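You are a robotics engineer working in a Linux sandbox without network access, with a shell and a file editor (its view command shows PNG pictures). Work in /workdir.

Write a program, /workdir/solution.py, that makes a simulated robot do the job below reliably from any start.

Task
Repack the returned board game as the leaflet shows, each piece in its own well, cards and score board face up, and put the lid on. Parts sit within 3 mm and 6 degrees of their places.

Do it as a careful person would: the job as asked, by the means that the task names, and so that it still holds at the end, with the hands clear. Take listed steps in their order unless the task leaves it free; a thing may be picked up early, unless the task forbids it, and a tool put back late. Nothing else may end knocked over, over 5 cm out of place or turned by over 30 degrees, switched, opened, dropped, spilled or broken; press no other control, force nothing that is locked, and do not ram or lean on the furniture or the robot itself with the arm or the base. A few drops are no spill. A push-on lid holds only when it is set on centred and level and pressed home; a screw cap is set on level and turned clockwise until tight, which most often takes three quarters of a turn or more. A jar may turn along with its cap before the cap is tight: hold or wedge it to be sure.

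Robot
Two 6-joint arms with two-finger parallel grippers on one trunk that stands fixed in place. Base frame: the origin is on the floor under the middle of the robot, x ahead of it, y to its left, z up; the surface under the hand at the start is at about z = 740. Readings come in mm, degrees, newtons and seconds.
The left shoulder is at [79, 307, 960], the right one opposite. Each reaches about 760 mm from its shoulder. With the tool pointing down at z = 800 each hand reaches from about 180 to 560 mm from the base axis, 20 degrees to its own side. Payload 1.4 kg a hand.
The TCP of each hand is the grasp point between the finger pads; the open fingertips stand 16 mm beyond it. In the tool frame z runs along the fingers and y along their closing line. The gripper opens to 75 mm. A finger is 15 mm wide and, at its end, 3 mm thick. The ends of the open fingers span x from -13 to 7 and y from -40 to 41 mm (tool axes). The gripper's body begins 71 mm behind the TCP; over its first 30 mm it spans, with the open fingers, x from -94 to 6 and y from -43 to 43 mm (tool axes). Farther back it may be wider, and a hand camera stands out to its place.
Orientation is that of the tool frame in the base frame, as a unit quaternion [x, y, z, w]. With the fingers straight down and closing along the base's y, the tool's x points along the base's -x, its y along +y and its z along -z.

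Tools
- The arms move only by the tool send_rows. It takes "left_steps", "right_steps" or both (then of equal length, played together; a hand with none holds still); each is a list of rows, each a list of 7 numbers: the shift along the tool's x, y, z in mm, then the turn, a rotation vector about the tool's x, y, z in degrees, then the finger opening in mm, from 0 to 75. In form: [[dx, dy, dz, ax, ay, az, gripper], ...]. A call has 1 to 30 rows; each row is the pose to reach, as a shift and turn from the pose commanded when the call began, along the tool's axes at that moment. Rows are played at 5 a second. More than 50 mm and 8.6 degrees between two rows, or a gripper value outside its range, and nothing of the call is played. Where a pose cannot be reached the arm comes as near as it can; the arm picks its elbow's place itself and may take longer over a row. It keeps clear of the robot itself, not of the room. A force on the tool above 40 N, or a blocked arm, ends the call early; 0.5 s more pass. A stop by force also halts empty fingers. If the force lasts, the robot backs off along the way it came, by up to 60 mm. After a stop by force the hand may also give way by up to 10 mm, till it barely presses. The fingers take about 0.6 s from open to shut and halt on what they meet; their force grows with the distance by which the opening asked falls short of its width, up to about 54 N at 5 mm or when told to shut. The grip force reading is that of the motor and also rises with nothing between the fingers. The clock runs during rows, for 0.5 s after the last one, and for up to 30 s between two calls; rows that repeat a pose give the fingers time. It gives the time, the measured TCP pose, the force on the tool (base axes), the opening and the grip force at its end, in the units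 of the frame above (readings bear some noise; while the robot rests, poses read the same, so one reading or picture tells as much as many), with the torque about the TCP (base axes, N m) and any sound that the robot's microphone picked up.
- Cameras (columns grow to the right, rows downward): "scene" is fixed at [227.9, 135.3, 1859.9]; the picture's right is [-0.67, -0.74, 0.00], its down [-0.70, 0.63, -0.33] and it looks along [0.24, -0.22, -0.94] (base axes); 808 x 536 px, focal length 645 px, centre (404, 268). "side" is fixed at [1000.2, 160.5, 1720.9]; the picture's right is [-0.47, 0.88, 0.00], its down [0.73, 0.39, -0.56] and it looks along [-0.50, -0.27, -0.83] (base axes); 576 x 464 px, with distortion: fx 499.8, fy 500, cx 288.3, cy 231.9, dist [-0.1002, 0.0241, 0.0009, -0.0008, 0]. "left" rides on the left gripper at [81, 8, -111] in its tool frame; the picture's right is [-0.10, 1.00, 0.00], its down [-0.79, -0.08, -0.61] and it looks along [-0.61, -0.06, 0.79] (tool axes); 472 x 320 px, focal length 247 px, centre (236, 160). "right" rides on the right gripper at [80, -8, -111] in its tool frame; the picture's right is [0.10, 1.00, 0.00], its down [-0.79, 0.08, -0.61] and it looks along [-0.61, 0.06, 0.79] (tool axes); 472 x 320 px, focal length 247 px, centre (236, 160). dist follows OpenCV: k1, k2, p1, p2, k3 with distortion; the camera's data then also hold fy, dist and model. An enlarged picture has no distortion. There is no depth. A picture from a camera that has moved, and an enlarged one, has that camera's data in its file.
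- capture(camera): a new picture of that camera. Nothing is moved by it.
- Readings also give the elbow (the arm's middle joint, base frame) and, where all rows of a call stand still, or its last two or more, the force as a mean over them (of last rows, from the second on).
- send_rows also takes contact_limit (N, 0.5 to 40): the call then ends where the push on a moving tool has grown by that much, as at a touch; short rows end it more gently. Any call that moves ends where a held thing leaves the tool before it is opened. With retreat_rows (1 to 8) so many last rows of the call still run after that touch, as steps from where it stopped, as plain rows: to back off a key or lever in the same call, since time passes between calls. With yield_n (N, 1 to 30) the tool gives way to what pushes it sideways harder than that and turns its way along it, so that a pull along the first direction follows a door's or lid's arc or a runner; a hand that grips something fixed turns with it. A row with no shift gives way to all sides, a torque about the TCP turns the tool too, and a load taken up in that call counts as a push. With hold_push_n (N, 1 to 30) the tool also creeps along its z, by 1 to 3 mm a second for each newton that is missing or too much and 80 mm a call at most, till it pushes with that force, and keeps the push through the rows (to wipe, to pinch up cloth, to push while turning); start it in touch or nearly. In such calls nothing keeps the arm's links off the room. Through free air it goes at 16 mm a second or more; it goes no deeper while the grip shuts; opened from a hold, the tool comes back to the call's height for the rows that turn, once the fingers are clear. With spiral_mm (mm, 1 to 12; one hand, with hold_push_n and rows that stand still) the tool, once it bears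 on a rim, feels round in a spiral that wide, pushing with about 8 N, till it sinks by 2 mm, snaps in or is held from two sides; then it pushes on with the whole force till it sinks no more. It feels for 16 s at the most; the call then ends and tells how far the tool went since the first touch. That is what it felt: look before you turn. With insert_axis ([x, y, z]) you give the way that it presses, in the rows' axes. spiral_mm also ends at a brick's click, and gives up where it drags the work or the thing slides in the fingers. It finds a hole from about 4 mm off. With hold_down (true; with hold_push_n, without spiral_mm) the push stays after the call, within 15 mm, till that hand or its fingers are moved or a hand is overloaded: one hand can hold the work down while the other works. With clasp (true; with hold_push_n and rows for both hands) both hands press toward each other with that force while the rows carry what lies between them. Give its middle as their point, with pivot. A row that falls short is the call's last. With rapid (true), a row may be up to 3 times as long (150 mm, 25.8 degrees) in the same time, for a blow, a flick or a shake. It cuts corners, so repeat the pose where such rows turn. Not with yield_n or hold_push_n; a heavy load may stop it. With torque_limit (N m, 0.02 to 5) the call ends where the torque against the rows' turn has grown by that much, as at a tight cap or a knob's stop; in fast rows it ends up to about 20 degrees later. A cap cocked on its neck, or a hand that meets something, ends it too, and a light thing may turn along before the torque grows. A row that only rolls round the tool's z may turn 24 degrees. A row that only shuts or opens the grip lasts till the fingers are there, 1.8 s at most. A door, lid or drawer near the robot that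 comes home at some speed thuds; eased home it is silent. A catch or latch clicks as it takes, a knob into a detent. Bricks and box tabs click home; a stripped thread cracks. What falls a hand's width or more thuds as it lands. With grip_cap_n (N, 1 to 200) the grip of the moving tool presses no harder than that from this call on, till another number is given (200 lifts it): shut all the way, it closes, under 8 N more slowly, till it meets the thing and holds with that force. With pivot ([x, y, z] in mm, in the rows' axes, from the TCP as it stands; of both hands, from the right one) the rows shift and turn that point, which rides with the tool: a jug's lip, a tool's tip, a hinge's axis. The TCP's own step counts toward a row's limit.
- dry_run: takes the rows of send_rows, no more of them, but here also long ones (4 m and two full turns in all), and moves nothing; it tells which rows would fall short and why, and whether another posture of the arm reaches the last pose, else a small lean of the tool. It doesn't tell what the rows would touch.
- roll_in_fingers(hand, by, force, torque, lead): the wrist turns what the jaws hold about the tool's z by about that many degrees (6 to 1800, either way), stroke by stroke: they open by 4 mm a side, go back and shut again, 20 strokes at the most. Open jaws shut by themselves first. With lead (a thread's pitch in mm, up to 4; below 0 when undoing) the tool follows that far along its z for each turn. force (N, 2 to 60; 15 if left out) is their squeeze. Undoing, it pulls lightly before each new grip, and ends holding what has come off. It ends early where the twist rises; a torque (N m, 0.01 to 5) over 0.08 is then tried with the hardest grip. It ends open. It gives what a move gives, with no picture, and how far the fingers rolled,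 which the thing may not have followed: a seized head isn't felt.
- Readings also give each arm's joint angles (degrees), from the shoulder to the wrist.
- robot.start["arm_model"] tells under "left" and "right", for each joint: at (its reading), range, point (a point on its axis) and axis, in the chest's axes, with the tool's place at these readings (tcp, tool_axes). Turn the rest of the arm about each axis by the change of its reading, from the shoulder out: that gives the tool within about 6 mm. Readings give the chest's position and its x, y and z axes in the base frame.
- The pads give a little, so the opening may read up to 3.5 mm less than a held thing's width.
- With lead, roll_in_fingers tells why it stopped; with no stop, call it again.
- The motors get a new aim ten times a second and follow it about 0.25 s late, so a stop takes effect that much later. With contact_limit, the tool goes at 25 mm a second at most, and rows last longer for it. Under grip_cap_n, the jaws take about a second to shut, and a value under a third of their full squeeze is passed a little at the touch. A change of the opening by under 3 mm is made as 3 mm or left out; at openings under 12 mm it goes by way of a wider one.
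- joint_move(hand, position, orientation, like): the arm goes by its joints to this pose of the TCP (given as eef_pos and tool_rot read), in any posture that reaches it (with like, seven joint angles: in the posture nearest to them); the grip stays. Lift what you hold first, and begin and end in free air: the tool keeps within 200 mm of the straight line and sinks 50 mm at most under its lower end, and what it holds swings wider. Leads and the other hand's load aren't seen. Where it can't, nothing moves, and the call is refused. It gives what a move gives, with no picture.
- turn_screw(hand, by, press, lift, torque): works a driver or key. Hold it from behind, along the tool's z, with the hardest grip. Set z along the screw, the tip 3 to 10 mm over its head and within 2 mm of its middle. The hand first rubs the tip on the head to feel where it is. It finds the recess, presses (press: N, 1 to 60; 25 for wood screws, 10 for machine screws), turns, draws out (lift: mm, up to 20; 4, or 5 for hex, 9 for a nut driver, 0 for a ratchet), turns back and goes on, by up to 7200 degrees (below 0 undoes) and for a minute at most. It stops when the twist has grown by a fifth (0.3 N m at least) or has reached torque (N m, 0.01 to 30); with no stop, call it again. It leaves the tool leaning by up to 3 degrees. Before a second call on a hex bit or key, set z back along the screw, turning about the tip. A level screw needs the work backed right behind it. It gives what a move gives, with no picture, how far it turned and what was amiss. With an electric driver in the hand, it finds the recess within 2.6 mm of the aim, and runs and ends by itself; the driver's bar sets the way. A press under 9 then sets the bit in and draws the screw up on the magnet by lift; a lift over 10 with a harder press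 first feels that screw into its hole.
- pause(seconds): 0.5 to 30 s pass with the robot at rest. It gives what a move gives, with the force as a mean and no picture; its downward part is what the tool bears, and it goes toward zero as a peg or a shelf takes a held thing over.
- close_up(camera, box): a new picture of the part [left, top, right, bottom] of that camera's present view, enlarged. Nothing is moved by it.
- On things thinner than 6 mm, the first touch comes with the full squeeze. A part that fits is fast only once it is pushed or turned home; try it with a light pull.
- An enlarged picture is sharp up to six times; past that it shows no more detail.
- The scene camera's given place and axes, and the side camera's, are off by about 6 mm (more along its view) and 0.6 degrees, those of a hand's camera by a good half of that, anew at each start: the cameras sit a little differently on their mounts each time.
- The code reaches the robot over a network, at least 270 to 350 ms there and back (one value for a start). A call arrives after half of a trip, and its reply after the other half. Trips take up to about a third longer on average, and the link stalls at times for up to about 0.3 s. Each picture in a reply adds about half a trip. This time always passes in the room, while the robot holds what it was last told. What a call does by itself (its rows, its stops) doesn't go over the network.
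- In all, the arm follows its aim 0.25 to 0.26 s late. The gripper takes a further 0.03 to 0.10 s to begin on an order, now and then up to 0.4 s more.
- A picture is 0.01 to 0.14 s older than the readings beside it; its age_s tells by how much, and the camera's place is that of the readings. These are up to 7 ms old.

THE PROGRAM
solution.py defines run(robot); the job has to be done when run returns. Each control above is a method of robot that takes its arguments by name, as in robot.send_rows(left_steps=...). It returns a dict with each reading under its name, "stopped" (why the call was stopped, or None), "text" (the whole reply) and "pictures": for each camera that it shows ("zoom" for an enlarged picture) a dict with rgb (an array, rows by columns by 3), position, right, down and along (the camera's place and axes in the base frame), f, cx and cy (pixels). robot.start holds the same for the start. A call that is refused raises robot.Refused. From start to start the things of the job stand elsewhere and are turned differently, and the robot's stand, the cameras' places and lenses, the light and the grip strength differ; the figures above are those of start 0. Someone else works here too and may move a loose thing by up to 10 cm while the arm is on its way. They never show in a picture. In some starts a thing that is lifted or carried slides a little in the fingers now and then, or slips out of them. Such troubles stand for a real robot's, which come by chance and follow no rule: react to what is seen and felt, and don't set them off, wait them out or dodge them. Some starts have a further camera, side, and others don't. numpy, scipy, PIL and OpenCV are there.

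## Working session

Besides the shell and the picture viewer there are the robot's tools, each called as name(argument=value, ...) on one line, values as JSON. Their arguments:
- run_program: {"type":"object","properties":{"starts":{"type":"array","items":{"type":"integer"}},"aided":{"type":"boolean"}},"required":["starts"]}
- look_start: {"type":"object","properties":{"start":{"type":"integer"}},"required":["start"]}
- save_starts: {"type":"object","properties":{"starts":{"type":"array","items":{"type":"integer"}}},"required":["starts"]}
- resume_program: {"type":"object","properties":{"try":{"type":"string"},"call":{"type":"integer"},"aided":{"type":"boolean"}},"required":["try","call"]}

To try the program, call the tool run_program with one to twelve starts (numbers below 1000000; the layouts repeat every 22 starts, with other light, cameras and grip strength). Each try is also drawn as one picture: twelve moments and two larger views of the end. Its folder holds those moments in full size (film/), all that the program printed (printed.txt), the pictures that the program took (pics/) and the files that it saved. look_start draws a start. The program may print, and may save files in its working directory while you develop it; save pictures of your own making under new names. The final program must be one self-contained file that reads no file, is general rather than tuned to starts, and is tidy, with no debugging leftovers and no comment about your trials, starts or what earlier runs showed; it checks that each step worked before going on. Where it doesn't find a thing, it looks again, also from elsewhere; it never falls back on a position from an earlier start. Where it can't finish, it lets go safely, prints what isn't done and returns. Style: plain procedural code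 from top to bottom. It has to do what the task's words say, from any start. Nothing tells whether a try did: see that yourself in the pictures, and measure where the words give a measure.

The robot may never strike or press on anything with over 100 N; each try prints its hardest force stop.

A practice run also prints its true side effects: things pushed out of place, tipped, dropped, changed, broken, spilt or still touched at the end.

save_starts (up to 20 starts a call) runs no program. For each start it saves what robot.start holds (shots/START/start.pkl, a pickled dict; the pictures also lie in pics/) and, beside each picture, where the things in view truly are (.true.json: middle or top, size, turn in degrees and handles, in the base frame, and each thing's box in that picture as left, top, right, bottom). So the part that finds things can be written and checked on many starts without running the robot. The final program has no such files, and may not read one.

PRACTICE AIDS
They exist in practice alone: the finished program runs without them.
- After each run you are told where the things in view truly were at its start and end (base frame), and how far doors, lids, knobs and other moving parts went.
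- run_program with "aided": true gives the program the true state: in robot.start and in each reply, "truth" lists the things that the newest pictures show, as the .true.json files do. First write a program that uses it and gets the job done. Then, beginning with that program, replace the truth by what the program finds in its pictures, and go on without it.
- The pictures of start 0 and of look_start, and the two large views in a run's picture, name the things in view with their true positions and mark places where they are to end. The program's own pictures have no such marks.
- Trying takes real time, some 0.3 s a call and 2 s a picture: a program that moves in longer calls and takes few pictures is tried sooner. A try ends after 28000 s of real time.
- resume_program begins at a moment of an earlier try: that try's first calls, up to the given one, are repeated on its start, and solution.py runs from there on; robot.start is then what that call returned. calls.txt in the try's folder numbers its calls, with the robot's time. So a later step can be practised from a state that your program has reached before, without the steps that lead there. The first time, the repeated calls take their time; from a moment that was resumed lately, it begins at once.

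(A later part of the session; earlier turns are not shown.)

```bash
cd /workdir; cat src/p3_belief.py src/p4_sight.py
```

```text
# ---------------------------------------------------------------- what is known
# One Kalman filter holds the errors of the arms and the cameras and the poses of the things.

OFFSET_SPREAD = np.array([1, 1, 1, 3, 3, 3]) * DEG
SAG = np.array([0, 0.07, 0.07, 0.7, 0.7, 0.3]) * DEG
LASH = np.array([0.15, 0.06, 0.03, 0.05, 0.09, 0.05]) * DEG
PLAY_SPREAD = np.array([0.11, 0.08, 0.08, 0.13, 0.13, 0.13]) * DEG


def spread(mm, degrees):
    return np.r_[np.broadcast_to(mm, 3), np.broadcast_to(degrees, 3) * DEG]


def flat_spread(mm, degrees):
    """The doubt about a thing that lies on the table."""
    return spread((mm, mm, 0.2), (0.1, 0.1, degrees))


def add_unknown(w, name, value, doubt):
    w.value[name], w.index[name] = value, slice(len(w.cov), len(w.cov) + 6)
    w.cov = block_diag(w.cov, np.diag(doubt ** 2))


def picture_pose(picture):
    pose = shift(*picture["position"])
    axes = np.stack([picture["right"], picture["down"], picture["along"]], 1)
    pose[:3, :3] = Rotation.from_matrix(axes).as_matrix()
    return pose


def read_pose(reply, hand):
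    pose = shift(*reply[hand + "_eef_pos"])
    pose[:3, :3] = Rotation.from_quat(reply[hand + "_tool_rot"]).as_matrix()
    return pose


def new_world(robot):
    w = Record(robot=robot, value={}, index={}, cov=np.zeros((0, 0)), arms={}, tints={}, box=new_box(),
               lid=new_lid(), pieces=new_pieces(), leaflet=None, overview=None, work_yaw=None,
               calibrated=False, clasped=False)
    w.things = [w.box, w.lid] + w.pieces
    w.box.edges, w.box.kinds = box_edges(w.pieces)
    w.box.marks = [(block(2 * (BOX_X - WALL), 2 * (BOX_Y - WALL), 0) + (0, 0, INSERT_TOP), "grey")]
    pictures = robot.start["pictures"]
    for hand in HANDS:
        pose = read_pose(robot.start, hand)
        mount = inv(pose) @ picture_pose(pictures[hand])
        w.arms[hand] = Record(command=pose, joints=joints_for(hand, pose), mount=mount, opening=75.0,
                              width=robot.start[hand + "_gripper_width"], lead=np.zeros(6), extra=np.zeros(6),
                              parked=False)
        add_unknown(w, hand + " offset", np.zeros(6), OFFSET_SPREAD)
        add_unknown(w, hand + " sag", SAG.copy(), 0.6 * SAG + 1e-6)
        add_unknown(w, hand + " lash", LASH.copy(), np.full(6, 0.06 * DEG))
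        add_unknown(w, hand + " base", shift(*shoulder(hand)), spread(4, 0.5))
        add_unknown(w, hand + " play", np.zeros(6), PLAY_SPREAD)
        add_unknown(w, hand + " bend", np.zeros(6), np.zeros(6))
        add_unknown(w, hand, mount, spread(4, 0.4))
    add_unknown(w, "scene", picture_pose(pictures["scene"]), spread((5, 5, 8), 0.6))
    for thing in w.things:
        add_unknown(w, thing.name, np.eye(4), np.ones(6))
    w.first_cov = w.cov.copy()
    return w


def note_joints(w, hand, joints):
    """Takes in a new reading; the more a joint has turned, the less is known of its play."""
    arm, at = w.arms[hand], w.index[hand + " play"]
    keep = 0.97 * np.exp(-np.abs(joints - arm.joints) / (0.8 * DEG))
    arm.lead = np.clip(arm.lead + (joints - arm.joints) / (0.2 * DEG), -1, 1)
    arm.joints = joints
    w.value[hand + " play"] *= keep
    w.cov[at] *= keep[:, None]
    w.cov[:, at] *= keep
    w.cov[at, at] += np.diag((1 - keep ** 2) * PLAY_SPREAD ** 2)


def joint_error(w, hand, joints):
    return w.value[hand + " offset"] + w.value[hand + " sag"] * weight_torques(hand, joints)


def tool_belief(w, hand):
    """The tool's true pose, and how it changes with the unknowns."""
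    read, lead = w.arms[hand].joints, w.arms[hand].lead
    loose = w.value[hand + " play"] + w.value[hand + " bend"] - w.value[hand + " lash"] * lead
    poses = link_poses(hand, read + joint_error(w, hand, read) + loose)
    by_joint = np.stack([adjoint(inv(poses[-1]) @ pose)[:, 3 + axis] for pose, axis in zip(poses, JOINT_AXES)], 1)
    by_joint *= joint_signs(hand)
    slope = np.zeros((6, len(w.cov)))
    for name in (" offset", " play", " bend"):
        slope[:, w.index[hand + name]] = by_joint
    slope[:, w.index[hand + " sag"]] = by_joint * weight_torques(hand, read)
    slope[:, w.index[hand + " lash"]] = -by_joint * lead
    from_base = shift(*-shoulder(hand)) @ poses[-1]
    slope[:, w.index[hand + " base"]] = adjoint(inv(from_base))
    return w.value[hand + " base"] @ from_base, slope


def belief(w, name, holder):
    """The pose of a camera or thing, which may ride on a hand, and how it changes with the unknowns."""
    base, slope = tool_belief(w, holder) if holder else (np.eye(4), np.zeros((6, len(w.cov))))
    if name is None:
        return base, slope
    slope = adjoint(inv(w.value[name])) @ slope
    slope[:, w.index[name]] += np.eye(6)
    return base @ w.value[name], slope


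def tool_pose(w, hand):
    return tool_belief(w, hand)[0]


def camera_belief(w, camera):
    return belief(w, camera, camera if camera in HANDS else None)


def pose_of(w, thing):
    return belief(w, thing.name, thing.holder)[0] if thing.holder else w.value[thing.name]


def loosen(w, thing, doubt):
    """Adds doubt about a thing's pose, along the axes of its holder or else of the base."""
    axes, at = w.value[thing.name][:3, :3], w.index[thing.name]
    inward = block_diag(axes.T, axes.T)
    inward[5] *= 0.01 if thing.round else 1
    w.cov[at, at] += inward @ np.diag(doubt ** 2) @ inward.T


def forget(w, name, doubt=np.zeros(6)):
    at = w.index[name]
    w.cov[at] = w.cov[:, at] = 0
    w.cov[at, at] = np.diag(doubt ** 2)


def suppose(w, thing, pose, doubt, holder=None):
    """Forgets what was known of a thing and takes it to be at a pose."""
    forget(w, thing.name)
    w.value[thing.name] = inv(tool_pose(w, holder)) @ pose if holder else pose.copy()
    thing.found, thing.holder = True, holder
    loosen(w, thing, doubt)


def learn(w, slope, prior, step, information):
    """Takes in a fitted step of a relative pose, with the information that the picture gave on it."""
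    weight = inv(prior)
    gain = w.cov @ slope.T
    change = gain @ weight @ step
    w.cov -= gain @ (weight - weight @ inv(information + weight) @ weight) @ gain.T
    w.cov = (w.cov + w.cov.T) / 2
    for name, at in w.index.items():
        value = w.value[name]
        w.value[name] = value + change[at] if value.ndim == 1 else value @ as_pose(change[at])


# ---------------------------------------------------------------- pictures

# Hue and its tolerance in degrees, and the saturations between which a colour comes to count.
COLOURS = {"red": (-10, 22, 0.2, 0.4), "orange": (-58, 16, 0.15, 0.35), "yellow": (-85, 13, 0.3, 0.55),
           "tan": (-68, 24, 0.1, 0.22), "green": (-147, 22, 0.4, 0.56), "teal": (160, 26, 0.15, 0.3),
           "blue": (136, 24, 0.2, 0.4), "purple": (61, 32, 0.07, 0.2)}
MAT_TINT, MAT_FROM_WHITE = np.array([-0.15, -0.29]), np.array([-0.21, -0.16])
# How red, green and blue change outwards across each kind of edge of the box.
BOX_CUES = np.array([[0.5, 0.5, 0], [-0.8, 0, 0.3], [-0.8, 0, 0.3], [0.7, 0.3, -0.6], [0.7, 0.3, -0.8]])


def chroma(rgb):
    logs = np.log(rgb + 8)
    return logs[..., ::2] - logs[..., 1:2]


def likeness(view, rgb, colour):
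    """How much each pixel looks like a colour, from 0 to 1."""
    from_mat = chroma(rgb) - view.tint
    tone = from_mat + MAT_FROM_WHITE
    saturation, level = norm(tone, axis=-1), rgb[..., 1] / view.level
    if colour == "mat":
        return ramp(norm(from_mat, axis=-1), 0.2, 0.11)
    if colour == "mint":
        pale = ramp(norm(tone - 1.4 * MAT_FROM_WHITE, axis=-1), 0.26, 0.18) * ramp(level, 1.1, 1.22)
        return np.maximum(pale, likeness(view, rgb, "green"))
    if colour == "white":
        return ramp(saturation, 0.24, 0.16) * ramp(level, 1.05, 1.3)
    if colour == "grey":
        return ramp(saturation, 0.22, 0.14) * ramp(level, 0.2, 0.35)
    if colour == "dark":
        return ramp(saturation, 0.4, 0.25) * ramp(level, 0.75, 0.55) * ramp(norm(from_mat, axis=-1), 0.08, 0.16)
    hue, tolerance, faint, clear = COLOURS[colour]
    off = np.abs(wrapped(np.arctan2(tone[..., 1], tone[..., 0]) - hue * DEG)) / DEG
    return ramp(saturation, faint, clear) * ramp(off, 1.4 * tolerance, 0.8 * tolerance)


def new_view(w, camera, picture):
    rgb = cv2.GaussianBlur(np.asarray(picture["rgb"], np.float32), (0, 0), 0.7)
    view = Record(camera=camera, rgb=rgb, f=picture["f"], centre=np.array([picture["cx"], picture["cy"]]),
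                  size=np.array(rgb.shape[1::-1]), joints=None)
    if camera in HANDS:
        joints = joints_for(camera, picture_pose(picture) @ inv(w.arms[camera].mount))
        view.joints = joints if np.isfinite(joints).all() else w.arms[camera].joints
        note_joints(w, camera, view.joints)
    sample = rgb[::4, ::4]
    tones = chroma(sample)
    mat = (norm(tones - MAT_TINT, axis=-1) < 0.17) & (sample[..., 1] > 50)
    if mat.mean() > 0.15:
        w.tints[camera] = np.median(tones[mat], 0), np.median(sample[mat, 1])
    view.tint, view.level = w.tints.get(camera, (MAT_TINT, 125.0))
    return view


def take_view(w, camera):
    return new_view(w, camera, w.robot.capture(camera=camera)["pictures"][camera])


def project(view, points):
    """Pixels of points given in the camera's frame."""
    return view.centre + view.f * points[..., :2] / np.maximum(points[..., 2:], 5)


def take_close_view(w, camera, points, margin):
    """An enlarged picture of the points and a margin in mm around them."""
    first = w.robot.start["pictures"][camera]
    size = np.array(first["rgb"].shape[1::-1])
    local = carry(inv(camera_belief(w, camera)[0]), points)
    pixels = project(Record(f=first["f"], centre=np.array([first["cx"], first["cy"]])), local)
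    low, high = np.clip(pixels.min(0), 0, size), np.clip(pixels.max(0), 0, size)
    share = max(1 / 6, ((high - low + 2 * margin * first["f"] / max(local[:, 2].mean(), 50)) / size).max())
    if share > 0.85:
        return take_view(w, camera)
    corner = np.clip((low + high - share * size) / 2, 0, size * (1 - share))
    reply = w.robot.close_up(camera=camera, box=np.r_[corner, corner + share * size].tolist())
    return new_view(w, camera, reply["pictures"]["zoom"])


def view_of(w, camera, thing, margin=8.0):
    return take_close_view(w, camera, carry(pose_of(w, thing), np.vstack([p for p, _ in thing.parts])), margin)


def sample(view, pixels):
    flat = (pixels.reshape(len(pixels), -1, 2) - 0.5).astype(np.float32)
    rgb = cv2.remap(view.rgb, flat, None, cv2.INTER_LINEAR, borderMode=cv2.BORDER_REPLICATE)
    return rgb.reshape(pixels.shape[:-1] + (3,))


def hull(pixels):
    """The indices of the corners of a convex outline, and the outward normals of its sides."""
    order = cv2.convexHull(pixels.astype(np.float32), returnPoints=False).ravel()
    sides = np.roll(pixels[order], -1, 0) - pixels[order]
    return order, sides[:, ::-1] * (1, -1) / (norm(sides, axis=1)[:, None] + 1e-9)


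def outside(pixels, outline):
    """How far pixels lie outside the convex outline of other pixels; below 0 inside it."""
    order, normals = hull(outline)
    return (pixels @ normals.T - (outline[order] * normals).sum(1)).max(-1)


def hand_outlines(w, view):
    """The outlines of the hands that may hide something in a picture."""
    to_camera = inv(camera_belief(w, view.camera)[0])
    outlines = []
    for hand, arm in w.arms.items():
        if hand == view.camera or not (arm.parked or view.camera in HANDS):
            pieces = hand_pieces(arm.width)
            if hand != view.camera:
                pieces += [block(130, 110, 170) + (-44, 0, -190), block(100, 40, 40) + (50, 0, -118)]
            outlines += [project(view, carry(to_camera @ tool_pose(w, hand), piece)) for piece in pieces]
    return outlines


def in_sight(view, pixels, outlines, margin):
    free = ((pixels > margin) & (pixels < view.size - margin)).all(-1)
    for outline in outlines:
        free &= outside(pixels, outline) > margin
    return free


def solids_of(w, things):
    """The blocks that make up things, as pairs of a pose and half sizes."""
    return [(pose @ shift(*middle), half) for thing in things if thing.found
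            for pose in [pose_of(w, thing)] for middle, half in thing.solids]


def blocked(points, eye, solids):
    """Which points are hidden from an eye by solids."""
    hidden = np.zeros(len(points), bool)
    for pose, half in solids:
        local = carry(inv(pose), np.vstack([points, eye]))
        ray = local[-1] - local[:-1] + 1e-9
        a, b = (0.2 - half - local[:-1]) / ray, (half - 0.2 - local[:-1]) / ray
        enter, leave = np.minimum(a, b).max(1), np.maximum(a, b).min(1)
        hidden |= (leave > np.maximum(enter, 0)) & (enter < 1)
    return hidden


# ---------------------------------------------------------------- matching coloured shapes

def match(w, view, thing, poses, reach, facing=False, from_above=False, ground="mat"):
    """Slides a thing's coloured shape over a picture, level or facing the camera, by up to reach.

    The poses share one place. Gives the best few pairs of a score from 0 to 1 and a pose.
    """
    camera = camera_belief(w, view.camera)[0]
    plane = shift(*poses[0][:3, 3])
    if facing:
        plane[:3, :3] = camera[:3, :3]
    else:
        plane[2, 3] = extent(thing, poses[0])[1][2] - thing.size.min() / 5
    eye = np.array([0, 0, 1e5]) if from_above else (inv(plane) @ camera)[:3, 3]
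    cell = np.sqrt(thing.size[:2].prod()) / (9 if from_above else 24)
    cell = min(cell, 6.0 if from_above else 2.5)
    marks = [(points, colour) for points, colour in thing.marks if np.ptp(points[:, 0]) > 3 * cell]
    shapes = []
    for pose in poses:
        parts = sorted(thing.parts, key=lambda part: -norm(carry(pose, part[0]).mean(0) - camera[:3, 3]))
        local = [(carry(inv(plane) @ pose, points), colour) for points, colour in parts + marks]
        shapes.append([((eye + (p - eye) * eye[2] / (eye[2] - p[:, 2:]))[:, :2] / cell, colour) for p, colour in local])
    gap, ring = (1.5, 3.5) if from_above else (1, 5)
    half = int(min(max(np.abs(p).max() for shape in shapes for p, _ in shape), 120) + ring + 1)
    moves = (np.broadcast_to(reach, 2) / cell).astype(int) + 1
    grid = np.meshgrid(*[np.arange(-half - m, half + m + 1) * cell for m in moves], [0.0])
    points = carry(inv(camera) @ plane, np.stack(grid, -1)[:, :, 0])
    pixels = project(view, points)
    seen = in_sight(view, pixels, hand_outlines(w, view), 1) & (points[..., 2] > 20)
    if from_above:
        rgb = sample(view, pixels)
        view = Record(tint=view.tint, level=cv2.medianBlur(rgb[..., 1].astype(np.uint8), 41) + 1.0)
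    else:
        blur = 0.4 * cell * view.f / norm(eye)
        rgb = sample(Record(rgb=cv2.GaussianBlur(view.rgb, (0, 0), blur)), pixels)
    colours = sorted({colour for _, colour in thing.parts + marks if colour})
    glare = 0.5 * likeness(view, rgb, "white")
    layers = [likeness(view, rgb, colour) for colour in colours]
    backdrop = (1 - np.max(layers, 0)) * (likeness(view, rgb, "mat") if ground == "mat" else 1)
    layers = [np.maximum(layer, glare) for layer in layers]

    def total(layer, mask):
        return cv2.matchTemplate((layer * seen).astype(np.float32), mask.astype(np.float32), cv2.TM_CCORR)

    scores = []
    for shape in shapes:
        labels = np.zeros((2 * half + 1, 2 * half + 1), np.uint8)
        for outline, colour in shape:
            corners = cv2.convexHull(np.round((outline + half) * 16).astype(np.int32))
            if colour:
                cv2.fillConvexPoly(labels, corners, 1 + colours.index(colour), shift=4)
            else:
                labels[(cv2.fillConvexPoly(labels * 0, corners, 1, shift=4) > 0) & (labels == 0)] = 255
        body = (labels > 0) & (labels < 255)
        distance = cv2.distanceTransform((labels == 0).astype(np.uint8), cv2.DIST_L2, 3)
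        rim = (distance > gap) & (distance <= ring)
        inner = sum(total(layer, labels == 1 + k) for k, layer in enumerate(layers))
        scores.append(inner / np.maximum(total(1, body), 0.4 * body.sum())
                      * total(backdrop, rim) / np.maximum(total(1, rim), 0.3 * rim.sum()))
    best, which = np.max(scores, 0), np.argmax(scores, 0)
    matches = []
    for _ in range(4):
        row, column = np.unravel_index(best.argmax(), best.shape)
        move = plane[:3, :2] @ (np.array([column, row]) - moves) * cell
        matches.append((float(best[row, column]), shift(*move) @ poses[which[row, column]]))
        cv2.circle(best, (int(column), int(row)), int(thing.size[:2].min() / cell), 0, -1)
    return matches


# ---------------------------------------------------------------- fitting edges

def shows_top(view, pose):
    """Whether a picture shows the print on a thing's top clearly."""
    distance = norm(pose[:3, 3])
    return view.f > 2 * distance and -pose[:3, 2] @ pose[:3, 3] > 0.45 * distance


def outline_points(view, thing, pose):
    """Points on a thing's outline in its own frame, their outward normals in the picture, and their parts."""
    outlines = [project(view, carry(pose, points)) for points, _ in thing.parts + thing.lines]
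    sharp = shows_top(view, pose)
    spacing = max(2.0, 0.06 * np.sqrt(thing.size[:2].prod()) * view.f / max(norm(pose[:3, 3]), 120) / 2)
    found = []
    for k, ((points, colour), outline) in enumerate(zip(thing.parts + thing.lines * int(sharp), outlines)):
        if colour is None:
            continue
        order, normals = hull(outline)
        ahead = np.roll(order, -1)
        ends = np.r_[0, np.cumsum(norm(outline[ahead] - outline[order], axis=1))]
        places = np.interp(np.linspace(0, ends[-1], int(np.clip(ends[-1] / spacing, 8, 500)), endpoint=False) + 0.5,
                           ends, np.arange(len(ends)))
        side = np.minimum(places.astype(int), len(order) - 1)
        samples = points[order[side]] + (places - side)[:, None] * (points[ahead[side]] - points[order[side]])
        pixels, keep = project(view, carry(pose, samples)), np.ones(len(samples), bool)
        if thing.die and thing.holder and len(thing.lines) > 3 and sharp:
            keep &= samples[:, 2] > 6
        for j, (other, other_colour) in enumerate(thing.parts):
            nearer = norm(carry(pose, other).mean(0)) < norm(carry(pose, points).mean(0))
            if j != k < len(thing.parts) and (nearer or other_colour == colour):
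                keep &= outside(pixels, outlines[j]) > -0.3
        found.append((samples[keep], normals[side[keep]], np.full(keep.sum(), k)))
    return [np.concatenate(column) for column in zip(*found)]


def box_points(view, box, pose):
    """The same for the edges of the box that stand out from where it is seen, with their kinds."""
    eye, points, out, kinds = inv(pose)[:3, 3], box.edges[:, :3], box.edges[:, 3:], box.kinds
    facing = ((eye - points) * out).sum(1) > 0
    keep = np.where((kinds == 1) | (kinds == 3), ~facing, facing | (kinds == 0))
    behind = points + (points - eye) * ((BOX_TOP - INSERT_TOP) / max(eye[2] - BOX_TOP, 1))
    keep &= (kinds != 2) | (np.abs(behind[:, :2]) < (BOX_X - 4, BOX_Y - 4)).all(1)
    keep &= ~blocked(points, eye, [(shift(*middle), half) for middle, half in box.solids])
    points, out = points[keep], out[keep]
    pixels = project(view, carry(pose, points))
    along = project(view, carry(pose, points + 0.5 * np.cross((0, 0, 1), out))) - pixels
    normals = along[:, ::-1] * (1, -1) / (norm(along, axis=1)[:, None] + 1e-9)
    normals *= np.sign(((project(view, carry(pose, points + 0.5 * out)) - pixels) * normals).sum(1))[:, None]
    return points, normals, kinds[keep]


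def edge_offsets(view, thing, pixels, normals, kinds, reach):
    """How far along its normal each point's edge lies, and how clear that edge is, from 0 to 1."""
    places = np.arange(-reach - 3, reach + 3.01, 0.5)
    line = pixels[:, None] + places[:, None] * normals[:, None]
    across = (normals[:, ::-1] * (1, -1))[:, None]
    profile = sum(sample(view, line + k * across) for k in (-1, 0, 1)) / 3
    inner, outer = profile[:, 4:-8] + 12, profile[:, 8:-4] + 12
    change, places = 2 * (outer - inner) / (outer + inner), places[6:-6]
    if thing.name == "box":
        strength = (change * BOX_CUES[kinds][:, None]).sum(-1)
    else:
        own, printed = np.zeros(profile.shape[:2]), kinds >= len(thing.parts)
        for k in np.unique(kinds[~printed]):
            own[kinds == k] = likeness(view, profile[kinds == k], thing.parts[k][1])
        for colour in {colour for _, colour in thing.marks} | ({"white"} if thing.name else set()):
            own = np.maximum(own, 0.6 * likeness(view, profile, colour))
        gate = np.clip(own[:, :-12] - own[:, 12:], 0, 1)
        strength = norm(change - 0.6 * change.mean(-1, keepdims=True), axis=-1) * (0.2 + 0.8 * gate)
        within, beyond = inner.min(-1), outer.min(-1)
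        strength[printed] = (2 * (within - beyond) / (within + beyond) * ramp(within / inner.max(-1), 0.35, 0.6))[printed]
    rows = np.arange(len(pixels))
    rank = np.minimum(strength, 0.3 + 0.2 * strength) * np.exp(-0.5 * (places / reach) ** 2)
    at = np.clip(rank.argmax(1), 1, len(places) - 2)
    clear = ramp(strength[rows, at], 0.04, 0.18)
    slope = ((outer - inner) * (change / (outer + inner))[rows, at][:, None]).sum(-1)
    for _ in range(4):
        at = np.clip(at - 1 + np.argmax([slope[rows, at + k] for k in (-1, 0, 1)], 0), 1, len(places) - 2)
    before, peak, after = (slope[rows, at + k] for k in (-1, 0, 1))
    return places[at] + 0.5 * np.clip(0.5 * (before - after) / np.minimum(before - 2 * peak + after, -1e-9), -1, 1), clear


def fit(w, view, thing, start=None, reach=2.5, need=0.45, surprise=np.inf):
    """Fits a thing's edges to a picture, looking up to reach mm aside, and gives the share that fits.

    The filter learns from it if that share is as large as needed. A fit that lies more spreads
    from what was expected than the surprise allows counts as none.
    """
    camera, by_camera = camera_belief(w, view.camera)
    world, by_thing = belief(w, thing.name, thing.holder)
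    expected = inv(camera) @ world
    slope = by_thing - adjoint(inv(expected)) @ by_camera
    prior = slope @ w.cov @ slope.T + np.diag(spread(0.08, 0.05) ** 2)
    pose = expected if start is None else inv(camera) @ start
    scale = view.f / max(norm(pose[:3, 3]), 120)
    outlines = hand_outlines(w, view) if thing.name else []
    solids = solids_of(w, [other for other in w.things if other is not thing and thing.name])
    tolerance, stride = max(1.0, 0.3 * scale), max(1.0, scale / 4)
    for pixels_aside in np.geomspace(max(reach * scale, 4), max(0.6 * scale, 2.5), 5):
        points, normals, kinds = (box_points if thing.name == "box" else outline_points)(view, thing, pose)
        local = carry(pose, points)
        pixels = project(view, local)
        keep = in_sight(view, pixels, outlines, max(3, scale)) & (local[:, 2] > 20)
        keep &= ~blocked(carry(camera, local), camera[:3, 3], solids)
        if keep.sum() < 12:
            return 0.0
        points, normals, pixels, kinds = points[keep], normals[keep], pixels[keep], kinds[keep]
        offsets, clear = edge_offsets(view, thing, pixels, normals * stride, kinds, pixels_aside / stride)
        targets, bias = (pixels * normals).sum(1) + offsets * stride, 0
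        for _ in range(3):
            local = carry(pose, points)
            errors = targets - (project(view, local) * normals).sum(1)
            pull = np.c_[normals, -(normals * local[:, :2]).sum(1) / local[:, 2]] * view.f / local[:, 2:] @ pose[:3, :3]
            rows = np.c_[pull, np.cross(points, pull)]
            weights = clear / (1 + (4 * (errors - bias) / pixels_aside) ** 2) * min(1, 40 / len(points)) / (0.4 * tolerance) ** 2
            # Glare and blur shift all edges of one kind alike, so such a shift says little about the pose.
            members = (kinds[:, None] == np.arange(kinds.max() + 1)) * weights[:, None]
            means = (members / (members.sum(0) + (0.4 * tolerance) ** -2)).T
            bias, telling = (means @ errors)[kinds], (rows - (means @ rows)[kinds]).T * weights
            information, away = telling @ rows, as_step(inv(expected) @ pose)
            pose = pose @ as_pose(np.linalg.solve(information + inv(prior), telling @ errors - inv(prior) @ away))
    errors -= bias
    step = as_step(inv(expected) @ pose)
    share = np.mean((np.abs(errors) < tolerance) & (clear > 0.3)) * (step @ inv(prior) @ step < surprise ** 2)
    dbg_fit(w, view, thing, locals())  #DBG
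    if share >= need:
        learn(w, slope, prior, step, information)
    return share
```

```bash
cd /workdir; cat src/p5_motion.py src/p7_plan.py
```

```text
# ---------------------------------------------------------------- keeping clear

TABLE_SOLID = (shift(500, 0, TABLE - 100), np.array([2000.0, 2000, 100]))


def obstacles(w, but=()):
    things = [thing for thing in w.things if not thing.holder and not any(thing is other for other in but)]
    return [TABLE_SOLID] + solids_of(w, things) + ([w.leaflet] if w.leaflet else [])


def gaps(points, solid):
    """How far points lie outside a solid; below 0 inside it."""
    pose, half = solid
    beyond = np.abs((points - pose[:3, 3]) @ pose[:3, :3]) - half
    return norm(np.maximum(beyond, 0), axis=-1) + np.minimum(beyond.max(-1), 0)


def clearance(poses, balls, solids):
    """For each pose, the least gap between the balls that ride on it and the solids."""
    points = carry(poses, balls[:, :3])
    middle = points.reshape(-1, 3).mean(0)
    size = norm(points - middle, axis=-1).max() + 100
    least = np.full(points.shape[:-2], 50.0)
    for solid in solids:
        if gaps(middle, solid) < size:
            least = np.minimum(least, (gaps(points, solid) - balls[:, 3]).min(-1))
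    return least


def footprint(thing, spacing=8.0):
    """Points round the waist of a thing's bounding block, as balls of no size."""
    half, level = thing.size / 2, 10.0 if thing.name == "box" else 0.0
    xs, ys, zs = (np.linspace(-h, h, int(2 * h / spacing) + 2) for h in half)
    if thing.size[2] > thing.size[0]:
        return np.array([(x, y, z, 0) for x in xs[[0, -1]] for y in ys[[0, -1]] for z in zs])
    return np.array([(x, y, level, 0) for x in xs for y in ys if x in xs[[0, -1]] or y in ys[[0, -1]]])


def held_by(w, hand):
    return next((piece for piece in w.pieces if piece.holder == hand), None)


def carried_balls(w, hand):
    """The hand and what it holds."""
    balls, piece = hand_points(w.arms[hand].width), held_by(w, hand)
    if piece:
        corners = np.vstack([footprint(piece, 20)[:, :3], block(*piece.size)])
        balls = np.vstack([balls, np.c_[carry(w.value[piece.name], corners), np.zeros(len(corners))]])
    return balls


# ---------------------------------------------------------------- moving

SLACK = 2.5
FRICTION = np.array([0.08, 0.36, 0.2, 0.42, 0.45, 0.45]) * DEG
DROOP = np.array([0, -0.05, -0.06, 0.03, 0, 0]) * DEG


def true_joints(w, hand, tool):
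    return joints_for(hand, shift(*shoulder(hand)) @ inv(w.value[hand + " base"]) @ tool)


def strain(w, hand, tools, slack=0.0):
    """How awkward tool poses are for the arm: 0 if easy, inf if out of its reach."""
    joints = true_joints(w, hand, tools) - w.value[hand + " offset"]
    margin = np.nan_to_num(np.minimum(joints - JOINT_LOW, JOINT_HIGH - joints), nan=-1) / DEG
    room, spare = stand_gap(hand, tools), np.nan_to_num(spare_reach(joints))
    cost = (ramp(margin, EASY_MARGIN, 4) ** 2).sum(-1) + ramp(room, 35, 15) ** 2 + 2 * ramp(spare, 40, 10) ** 2
    return np.where((margin.min(-1) > 4 - slack) & (room > 15 - slack) & (spare > 11 - 3.5 * slack), cost, np.inf)


def joints_to_command(w, hand, tool):
    """The joint angles to ask for, so that the tool truly comes to a pose."""
    joints = true_joints(w, hand, tool)
    if not np.isfinite(joints).all():
        raise Trouble("a pose is out of the %s hand's reach" % hand)
    return joints - joint_error(w, hand, joints)


def note_reply(w, reply):
    for hand, arm in w.arms.items():
        joints = joints_for(hand, read_pose(reply, hand))
        note_joints(w, hand, joints if np.isfinite(joints).all() else arm.joints)
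        arm.width, arm.force = reply[hand + "_gripper_width"], np.array(reply[hand + "_wrist_force"])


def play(w, paths, **options):
    """Leads one hand, or both together, through lists of joint angles."""
    if not all(((JOINT_LOW < path) & (path < JOINT_HIGH)).all() for path in map(np.array, paths.values())):
        raise Trouble("a way leads out of reach")
    for first in range(0, len(next(iter(paths.values()))), 30):
        rows = {}
        for hand, path in paths.items():
            arm = w.arms[hand]
            poses = [tool_at(hand, joints) for joints in path[first:first + 30]]
            rows[hand + "_steps"] = [(as_step(inv(arm.command) @ pose) / spread(1, 1)).tolist() + [arm.opening]
                                     for pose in poses]
            arm.planned, arm.parked = poses[-1], False
        try:
            reply = w.robot.send_rows(**rows, **options)
        except w.robot.Refused as refusal:
            raise Trouble("a move was refused: %s" % refusal)
        note_reply(w, reply)
        reason = reply["stopped"] or next((key for key in reply if "out of reach" in key), None)
        for hand in paths:
            w.arms[hand].command = read_pose(reply, hand) if reason else w.arms[hand].planned
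        dbg_play(w, paths, reply)  #DBG
        if reason:
            raise Trouble("a move ended early: %s" % reason)


def commanded_joints(w, hand):
    joints = joints_for(hand, w.arms[hand].command)
    return joints if np.isfinite(joints).all() else w.arms[hand].joints


def joint_way(hand, start, end, back=0.0):
    """Joint angles from start to end that ease in and out, with the shoulder drawn back on the way."""
    bow = np.array([0, -back, 0, 0, 0, 0])
    count = 1
    while True:
        share = np.linspace(0, 1, count + 1)[:, None]
        share = 0.5 * share + 0.25 * (1 - np.cos(np.pi * share))
        way = start + (end - start) * share + bow * np.sin(np.pi * share)
        poses = np.array([tool_at(hand, joints) for joints in way])
        steps = np.array([as_step(step) for step in inv(poses[:-1]) @ poses[1:]])
        excess = max(norm(steps[:, :3], axis=1).max() / 45, norm(steps[:, 3:], axis=1).max() / (8.2 * DEG))
        if excess <= 1:
            return list(way[1:]), poses[1:]
        count = max(count + 1, int(count * excess))


def swing(w, hand, joints, hold=2):
    """Goes to joint angles through free air."""
    balls, solids = carried_balls(w, hand), obstacles(w)
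    ways = []
    for back in np.array([0, 4, 8, 14, 22, 32]) * DEG:
        way, poses = joint_way(hand, commanded_joints(w, hand), joints, back)
        poses = np.array([w.arms[hand].command] + list(poses))
        spare = min(gap.min() - min(30, gap[0] - 3, gap[-1] - 3)
                    for gap in (clearance(poses, balls, solids), stand_gap(hand, poses)))
        ways.append((spare - 20 * back, way))
        if spare >= 0:
            break
    else:
        way = max(ways, key=lambda pair: pair[0])[1]
    play(w, {hand: way + way[-1:] * hold})


def travel(w, hand, tool, hold=2):
    swing(w, hand, joints_to_command(w, hand, tool), hold)


def slide(w, hand, tool, mm=15.0, hold=1):
    """Goes in a straight line to a pose."""
    start = commanded_joints(w, hand)
    start = w.value[hand + " base"] @ shift(*-shoulder(hand)) @ tool_at(hand, start + joint_error(w, hand, start))
    way = [joints_to_command(w, hand, pose) for pose in between(start, tool, mm, 5)]
    play(w, {hand: way + way[-1:] * hold})


def lead(w, ways, hold=1, loaded=False):
    """Takes hands from where they truly are through poses, asking each joint for as much more as friction holds back.

    Loaded hands also keep the push that they have.
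    """
    paths = {}
    for hand, way in ways.items():
        arm = w.arms[hand]
        moves = true_joints(w, hand, np.array(way)) - true_joints(w, hand, tool_pose(w, hand))
        going = np.clip((moves - np.vstack([np.zeros((4, 6)), moves])[:len(way)]) / (0.06 * DEG), -1, 1)
        extra = going * FRICTION + (1 - np.abs(going)) * arm.extra * loaded
        path = list((commanded_joints(w, hand) - arm.extra if loaded else arm.joints + DROOP) + moves + extra)
        paths[hand], arm.extra = path + path[-1:] * hold, np.nan_to_num(extra[-1])
    play(w, paths)


def correction(now, goal, degrees):
    """The move that takes one pose to another, less the turns about the base axes that are too small to make."""
    spin = Rotation.from_matrix(goal[:3, :3] @ now[:3, :3].T).as_rotvec()
    spin *= np.abs(spin) > np.asarray(degrees) * DEG
    return as_pose(np.r_[goal[:3, 3], spin]) @ shift(*-now[:3, 3])


def close_in(w, hand, rider, goal, mm, degrees, tries=3, pace=4.0):
    """Steers a frame that rides on the tool to a goal, till the readings put it within mm on each axis."""
    for _ in range(tries):
        tool = tool_pose(w, hand)
        move = correction(tool @ rider, goal, degrees)
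        if (np.abs((goal - tool @ rider)[:3, 3]) < mm).all() and np.allclose(move[:3, :3], np.eye(3)):
            return
        lead(w, {hand: between(tool, move @ tool, pace, 2)})


def set_fingers(w, hand, opening, hold=1, **options):
    w.arms[hand].opening = float(np.clip(opening, 0, 75))
    play(w, {hand: [commanded_joints(w, hand)] * (1 + hold)}, **options)


def rise(w, hand, height=95.0):
    """Lifts the hand until all that it carries is that high above the table, or as far as it reaches."""
    tool, balls = tool_pose(w, hand), carried_balls(w, hand)
    lack = TABLE + height - (carry(tool, balls[:, :3])[:, 2] - balls[:, 3]).min()
    for lift in np.arange(lack, 0, -10):
        for target in (raised(tool, lift), shift(-0.3 * lift, 0, lift) @ tool):
            if np.isfinite(strain(w, hand, target, SLACK)):
                return slide(w, hand, target, 22, 0)


def park(w, hand):
    """Swings an arm out of the way and out of the scene camera's view; what it holds stays over the mat."""
    arm, pose = w.arms[hand], tool_at(hand, PARKED)
    if arm.parked:
        return
    if w.overview:
        rise(w, hand)
        if held_by(w, hand):
            return swing(w, hand, WAITING)
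        swing(w, hand, PARKED, 0)
    try:
        note_reply(w, w.robot.joint_move(hand=hand, position=pose[:3, 3].tolist(),
                                         orientation=Rotation.from_matrix(pose[:3, :3]).as_quat().tolist()))
        arm.command = pose
    except w.robot.Refused:
        swing(w, hand, PARKED)
    arm.parked = True


def take_over(w, hand):
    park(w, other_hand(hand))
    rise(w, hand)


def viewpoints(w, hand, point, distances, leans=(0,), margin=35):
    """Tool poses from which the hand's camera sees a point, with their costs."""
    mount, away = w.value[hand], point - shoulder(hand)
    bearings = np.arctan2(away[1], away[0]) + np.arange(-90, 91, 15) * DEG
    tilts = np.array([-25, -12, 0, 12, 25, 38])
    axes = (turn(Z, bearings)[:, None, None] @ turn(Y, -tilts * DEG)[:, None] @ turn(X, np.array(leans) * DEG)
            @ DOWN).reshape(-1, 4, 4)
    tools = np.concatenate([shift(*point) @ axes @ shift(*-carry(mount, [(0, -0.17 * d, d)])[0]) for d in distances])
    cost = strain(w, hand, tools) + (1 + (tools @ mount)[:, 2, 2]) * 2
    tools, cost = tools[np.isfinite(cost)], cost[np.isfinite(cost)]
    if len(tools):
        solids = obstacles(w)
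        free = clearance(tools, carried_balls(w, hand)[::3], solids) > margin
        free &= ~blocked((tools @ mount)[:, :3, 3], point, [s for s in solids if gaps(point, s) > 1])
        tools, cost = tools[free], cost[free]
    return tools, cost


def go_and_see(w, hand, point, distances, like=None):
    """Takes the hand's camera to where it sees a point, if possible in a posture like a given one."""
    tools, cost = viewpoints(w, hand, point, distances)
    if not len(tools):
        return False
    like = w.arms[hand].joints if like is None else true_joints(w, hand, like)
    rise(w, hand, 60)
    travel(w, hand, tools[np.argmin(cost + norm(true_joints(w, hand, tools) - like, axis=1))], 3)
    return True




# ---------------------------------------------------------------- planning grips

REACH_IN = np.array([0.0, 12, 30, 52, 75])
OPEN_TO_GRIP, OPEN_TO_RELEASE = 14.0, 6.0
SPOTS = np.array([(x, y) for x in range(250, 540, 40) for y in range(-400, 401, 40)], float)
# By how many degrees a piece may lean when it is let go on the mat.
LEANS, LEANS_AT_NEED = (0, -8, 8, -15, 15), (0, -8, 8, -15, 15, -25, 25, -40, 40)


def approach(tools, distances, upright=False):
    """For each tool pose, poses on the way to it: from straight above, or else half along the fingers."""
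    back = np.array([0, 0, 1.0]) - (0 if upright else 1) * tools[..., :3, 2]
    ways = np.repeat(tools[..., None, :, :], len(distances), -3)
    ways[..., :3, 3] += (back / norm(back, axis=-1, keepdims=True))[..., None, :] * np.array(distances)[:, None]
    return ways


def best_way(w, hand, ways, opening, near, far, extra=0.0, slack=0.0):
    """The least cost among ways of the tool, and that way's index.

    The hand may pass close by the near solids, and should keep well clear of the far ones.
    A plan that is under way is given some mm of slack.
    """
    costs = strain(w, hand, ways, slack).max(1) + 2 * (1 + ways[:, 0, 2, 2]) + extra
    balls, best = hand_points(min(opening, 75)), (np.inf, 0)
    for k in np.argsort(costs):
        if costs[k] >= best[0]:
            break
        gap = clearance(ways[k], balls, far).min()
        if gap > 3 - slack and clearance(ways[k], balls, near).min() > 1 - slack:
            best = min(best, (costs[k] + 2 * ramp(gap, 18, 3) ** 2, k))
    return best


def opening_for(w, thing, pose, grip):
    return min(grip[1] + (OPEN_TO_RELEASE + 1 if is_in_box(w, pose) else OPEN_TO_GRIP), 75)


def way_to_thing(w, hand, thing, pose, grip, like=None, slack=0.0):
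    """The cost of a grip on a thing at rest at a pose, and the best way round to take it."""
    poses = pose @ thing.turns
    tools = poses @ grip[0]
    near, far = [TABLE_SOLID, (pose, thing.size / 2 - 1)], obstacles(w, [thing])[1:]
    if is_in_box(w, pose):
        near, far = near + far, []
    extra = 0 if like is None else np.nan_to_num(norm(true_joints(w, hand, tools) - like, axis=1))
    cost, k = best_way(w, hand, approach(tools, REACH_IN), opening_for(w, thing, pose, grip), near, far, extra, slack)
    return cost, poses[k]


def way_to_rest(w, hand, piece, place, grip, leans=LEANS, slack=0.0):
    """The cost of putting a piece down at a place with a grip, its pose there, and the tool's."""
    best = (np.inf, place, None)
    for lean in leans:
        if abs(lean) / 4 < best[0]:
            leaning = grip[0] @ shift(*PAD) @ turn(Y, lean * DEG) @ shift(*-PAD)
            cost, pose = way_to_thing(w, hand, piece, place, (leaning, grip[1]), slack=slack)
            lift = TABLE - extent(piece, pose @ leaning @ inv(grip[0]))[0][2]
            best = cheapest(best, (cost + abs(lean) / 4, pose, raised(pose @ leaning, lift)))
    return best


def way_to_seat(w, hand, piece, grip, box, slack=0.0):
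    """The cost of putting a piece into a box with a grip, and the pose in the box at which to let it go."""
    seats, opening = piece.seat @ piece.turns, grip[1] + OPEN_TO_RELEASE
    balls = hand_points(opening)
    drops = np.maximum(0, INSERT_TOP + 2 - (carry(seats @ grip[0], balls[:, :3])[..., 2] - balls[:, 3]).min(1))
    seats[:, 2, 3] += drops
    tools = box @ seats @ grip[0]
    upright = -tools[:, 2, 2]
    fits = (upright > np.cos((26 + 4 * slack) * DEG)) & (extent(piece, piece.seat)[0][2] + drops < piece.rim - 2.5 + slack)
    # The camera should see the piece over the box's wall.
    corners, eyes = carry(seats, block(*piece.size)) + (0, 0, 10), (seats @ grip[0] @ w.value[hand])[:, None, :3, 3]
    crossings = corners + (eyes - corners) * np.maximum(BOX_TOP - corners[..., 2:], 0) / (eyes - corners)[..., 2:]
    hidden = (np.abs(crossings[..., :2]) > (BOX_X - WALL, BOX_Y - WALL)).any(-1).mean(-1)
    extra = np.where(fits, 12 * (1 - upright) + 3 * hidden, np.inf)
    packed = [other for other in w.pieces if other.packed]
    near = [(box @ shift(*middle), half) for middle, half in w.box.solids]
    near += [(box @ other.seat, other.size / 2) for other in packed]
    far = obstacles(w, packed + [piece, w.box]) if norm((box - pose_of(w, w.box))[:3]) < 5 else []
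    cost, k = best_way(w, hand, approach(tools, REACH_IN[:4], True), opening, near, far, extra, slack)
    return cost, seats[k]


def possible(options):
    """The options that can be done, cheapest first; each begins with its cost."""
    return sorted((option for option in options if np.isfinite(option[0])), key=lambda option: option[0])


def cheapest(*options):
    return min(options, key=lambda option: option[0])


def grips_on(w, piece):
    """The grips on a piece; in the box also those by the very fingertips, with what they cost."""
    backs = (0, 3, 5.5) if is_in_box(w, pose_of(w, piece)) else (0,)
    return [(back / 3, (pose @ shift(z=-back), width)) for back in backs for pose, width in piece.grips]


def ways_in(w, piece, box):
    return possible((cost + way_to_seat(w, hand, piece, grip, box)[0], hand, grip)
                    for hand in HANDS for cost, grip in grips_on(w, piece))


def direct_plan(w, piece, pose, entries):
    """The cost, the hand and the grip with which a piece best goes from a pose into its well."""
    best = (np.inf, None, None)
    for cost, hand, grip in entries:
        if cost < best[0]:
            best = cheapest(best, (cost + way_to_thing(w, hand, piece, pose, grip)[0], hand, grip))
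    return best


def free_spots(w, thing, keep_clear=()):
    """Places on the mat with room for a thing, each with a cost that grows as the room shrinks."""
    points = np.c_[SPOTS, np.full(len(SPOTS), TABLE + 8)]
    solids = obstacles(w, [thing])[1:] + list(keep_clear)
    room = np.min([gaps(points, solid) for solid in solids], 0) - thing.size.max() / 2
    cost = np.where(room > 18, 2 * ramp(room, 70, 18) ** 2, np.inf) + norm(SPOTS - pose_of(w, thing)[:2, 3], axis=1) / 600
    return possible(zip(cost, SPOTS))


def resting_plans(w, piece, hand, grip, rest, keep_clear=(), leans=LEANS):
    """Where a hand could put a piece down with a grip: the cost and the pose, for the best few places."""
    tilts = np.degrees(np.arccos(np.clip(-(rest @ piece.turns @ grip[0])[:, 2, 2], -1, 1)))
    if tilts.min() > 60 + max(leans):
        return []
    spots = [(cost + abs(norm(spot - shoulder(hand)[:2]) - 360) / 120, spot) for cost, spot in free_spots(w, piece, keep_clear)]
    return possible((cost + way[0], way[1]) for cost, spot in possible(spots)[:6]
                    for pose in lying_ways(piece, rest, spot, 0.5 * piece.size.max(), 45 * DEG)
                    for way in [way_to_rest(w, hand, piece, pose, grip, leans)])


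def staging_plan(w, piece, entries, keep_clear=()):
    """The cost, the hand, the grip and the pose for setting a piece down where it is easily put into its well."""
    pose = pose_of(w, piece)
    picks = possible((cost + way_to_thing(w, hand, piece, pose, grip)[0], hand, grip)
                     for hand in HANDS for cost, grip in grips_on(w, piece))
    best = (np.inf, None, None, None)
    for wrong_way, rest in possible((12 * round(tipping(piece, rest, piece.seat) / (90 * DEG)), rest) for rest in piece.rests):
        for first, hand, grip in picks:
            if first + wrong_way >= best[0]:
                break
            for second, place in resting_plans(w, piece, hand, grip, rest, keep_clear)[:10]:
                if first + second + wrong_way < best[0]:
                    third = wrong_way or min(direct_plan(w, piece, place, entries)[0], 8)
                    best = cheapest(best, (first + second + third, hand, grip, place))
    return best
```

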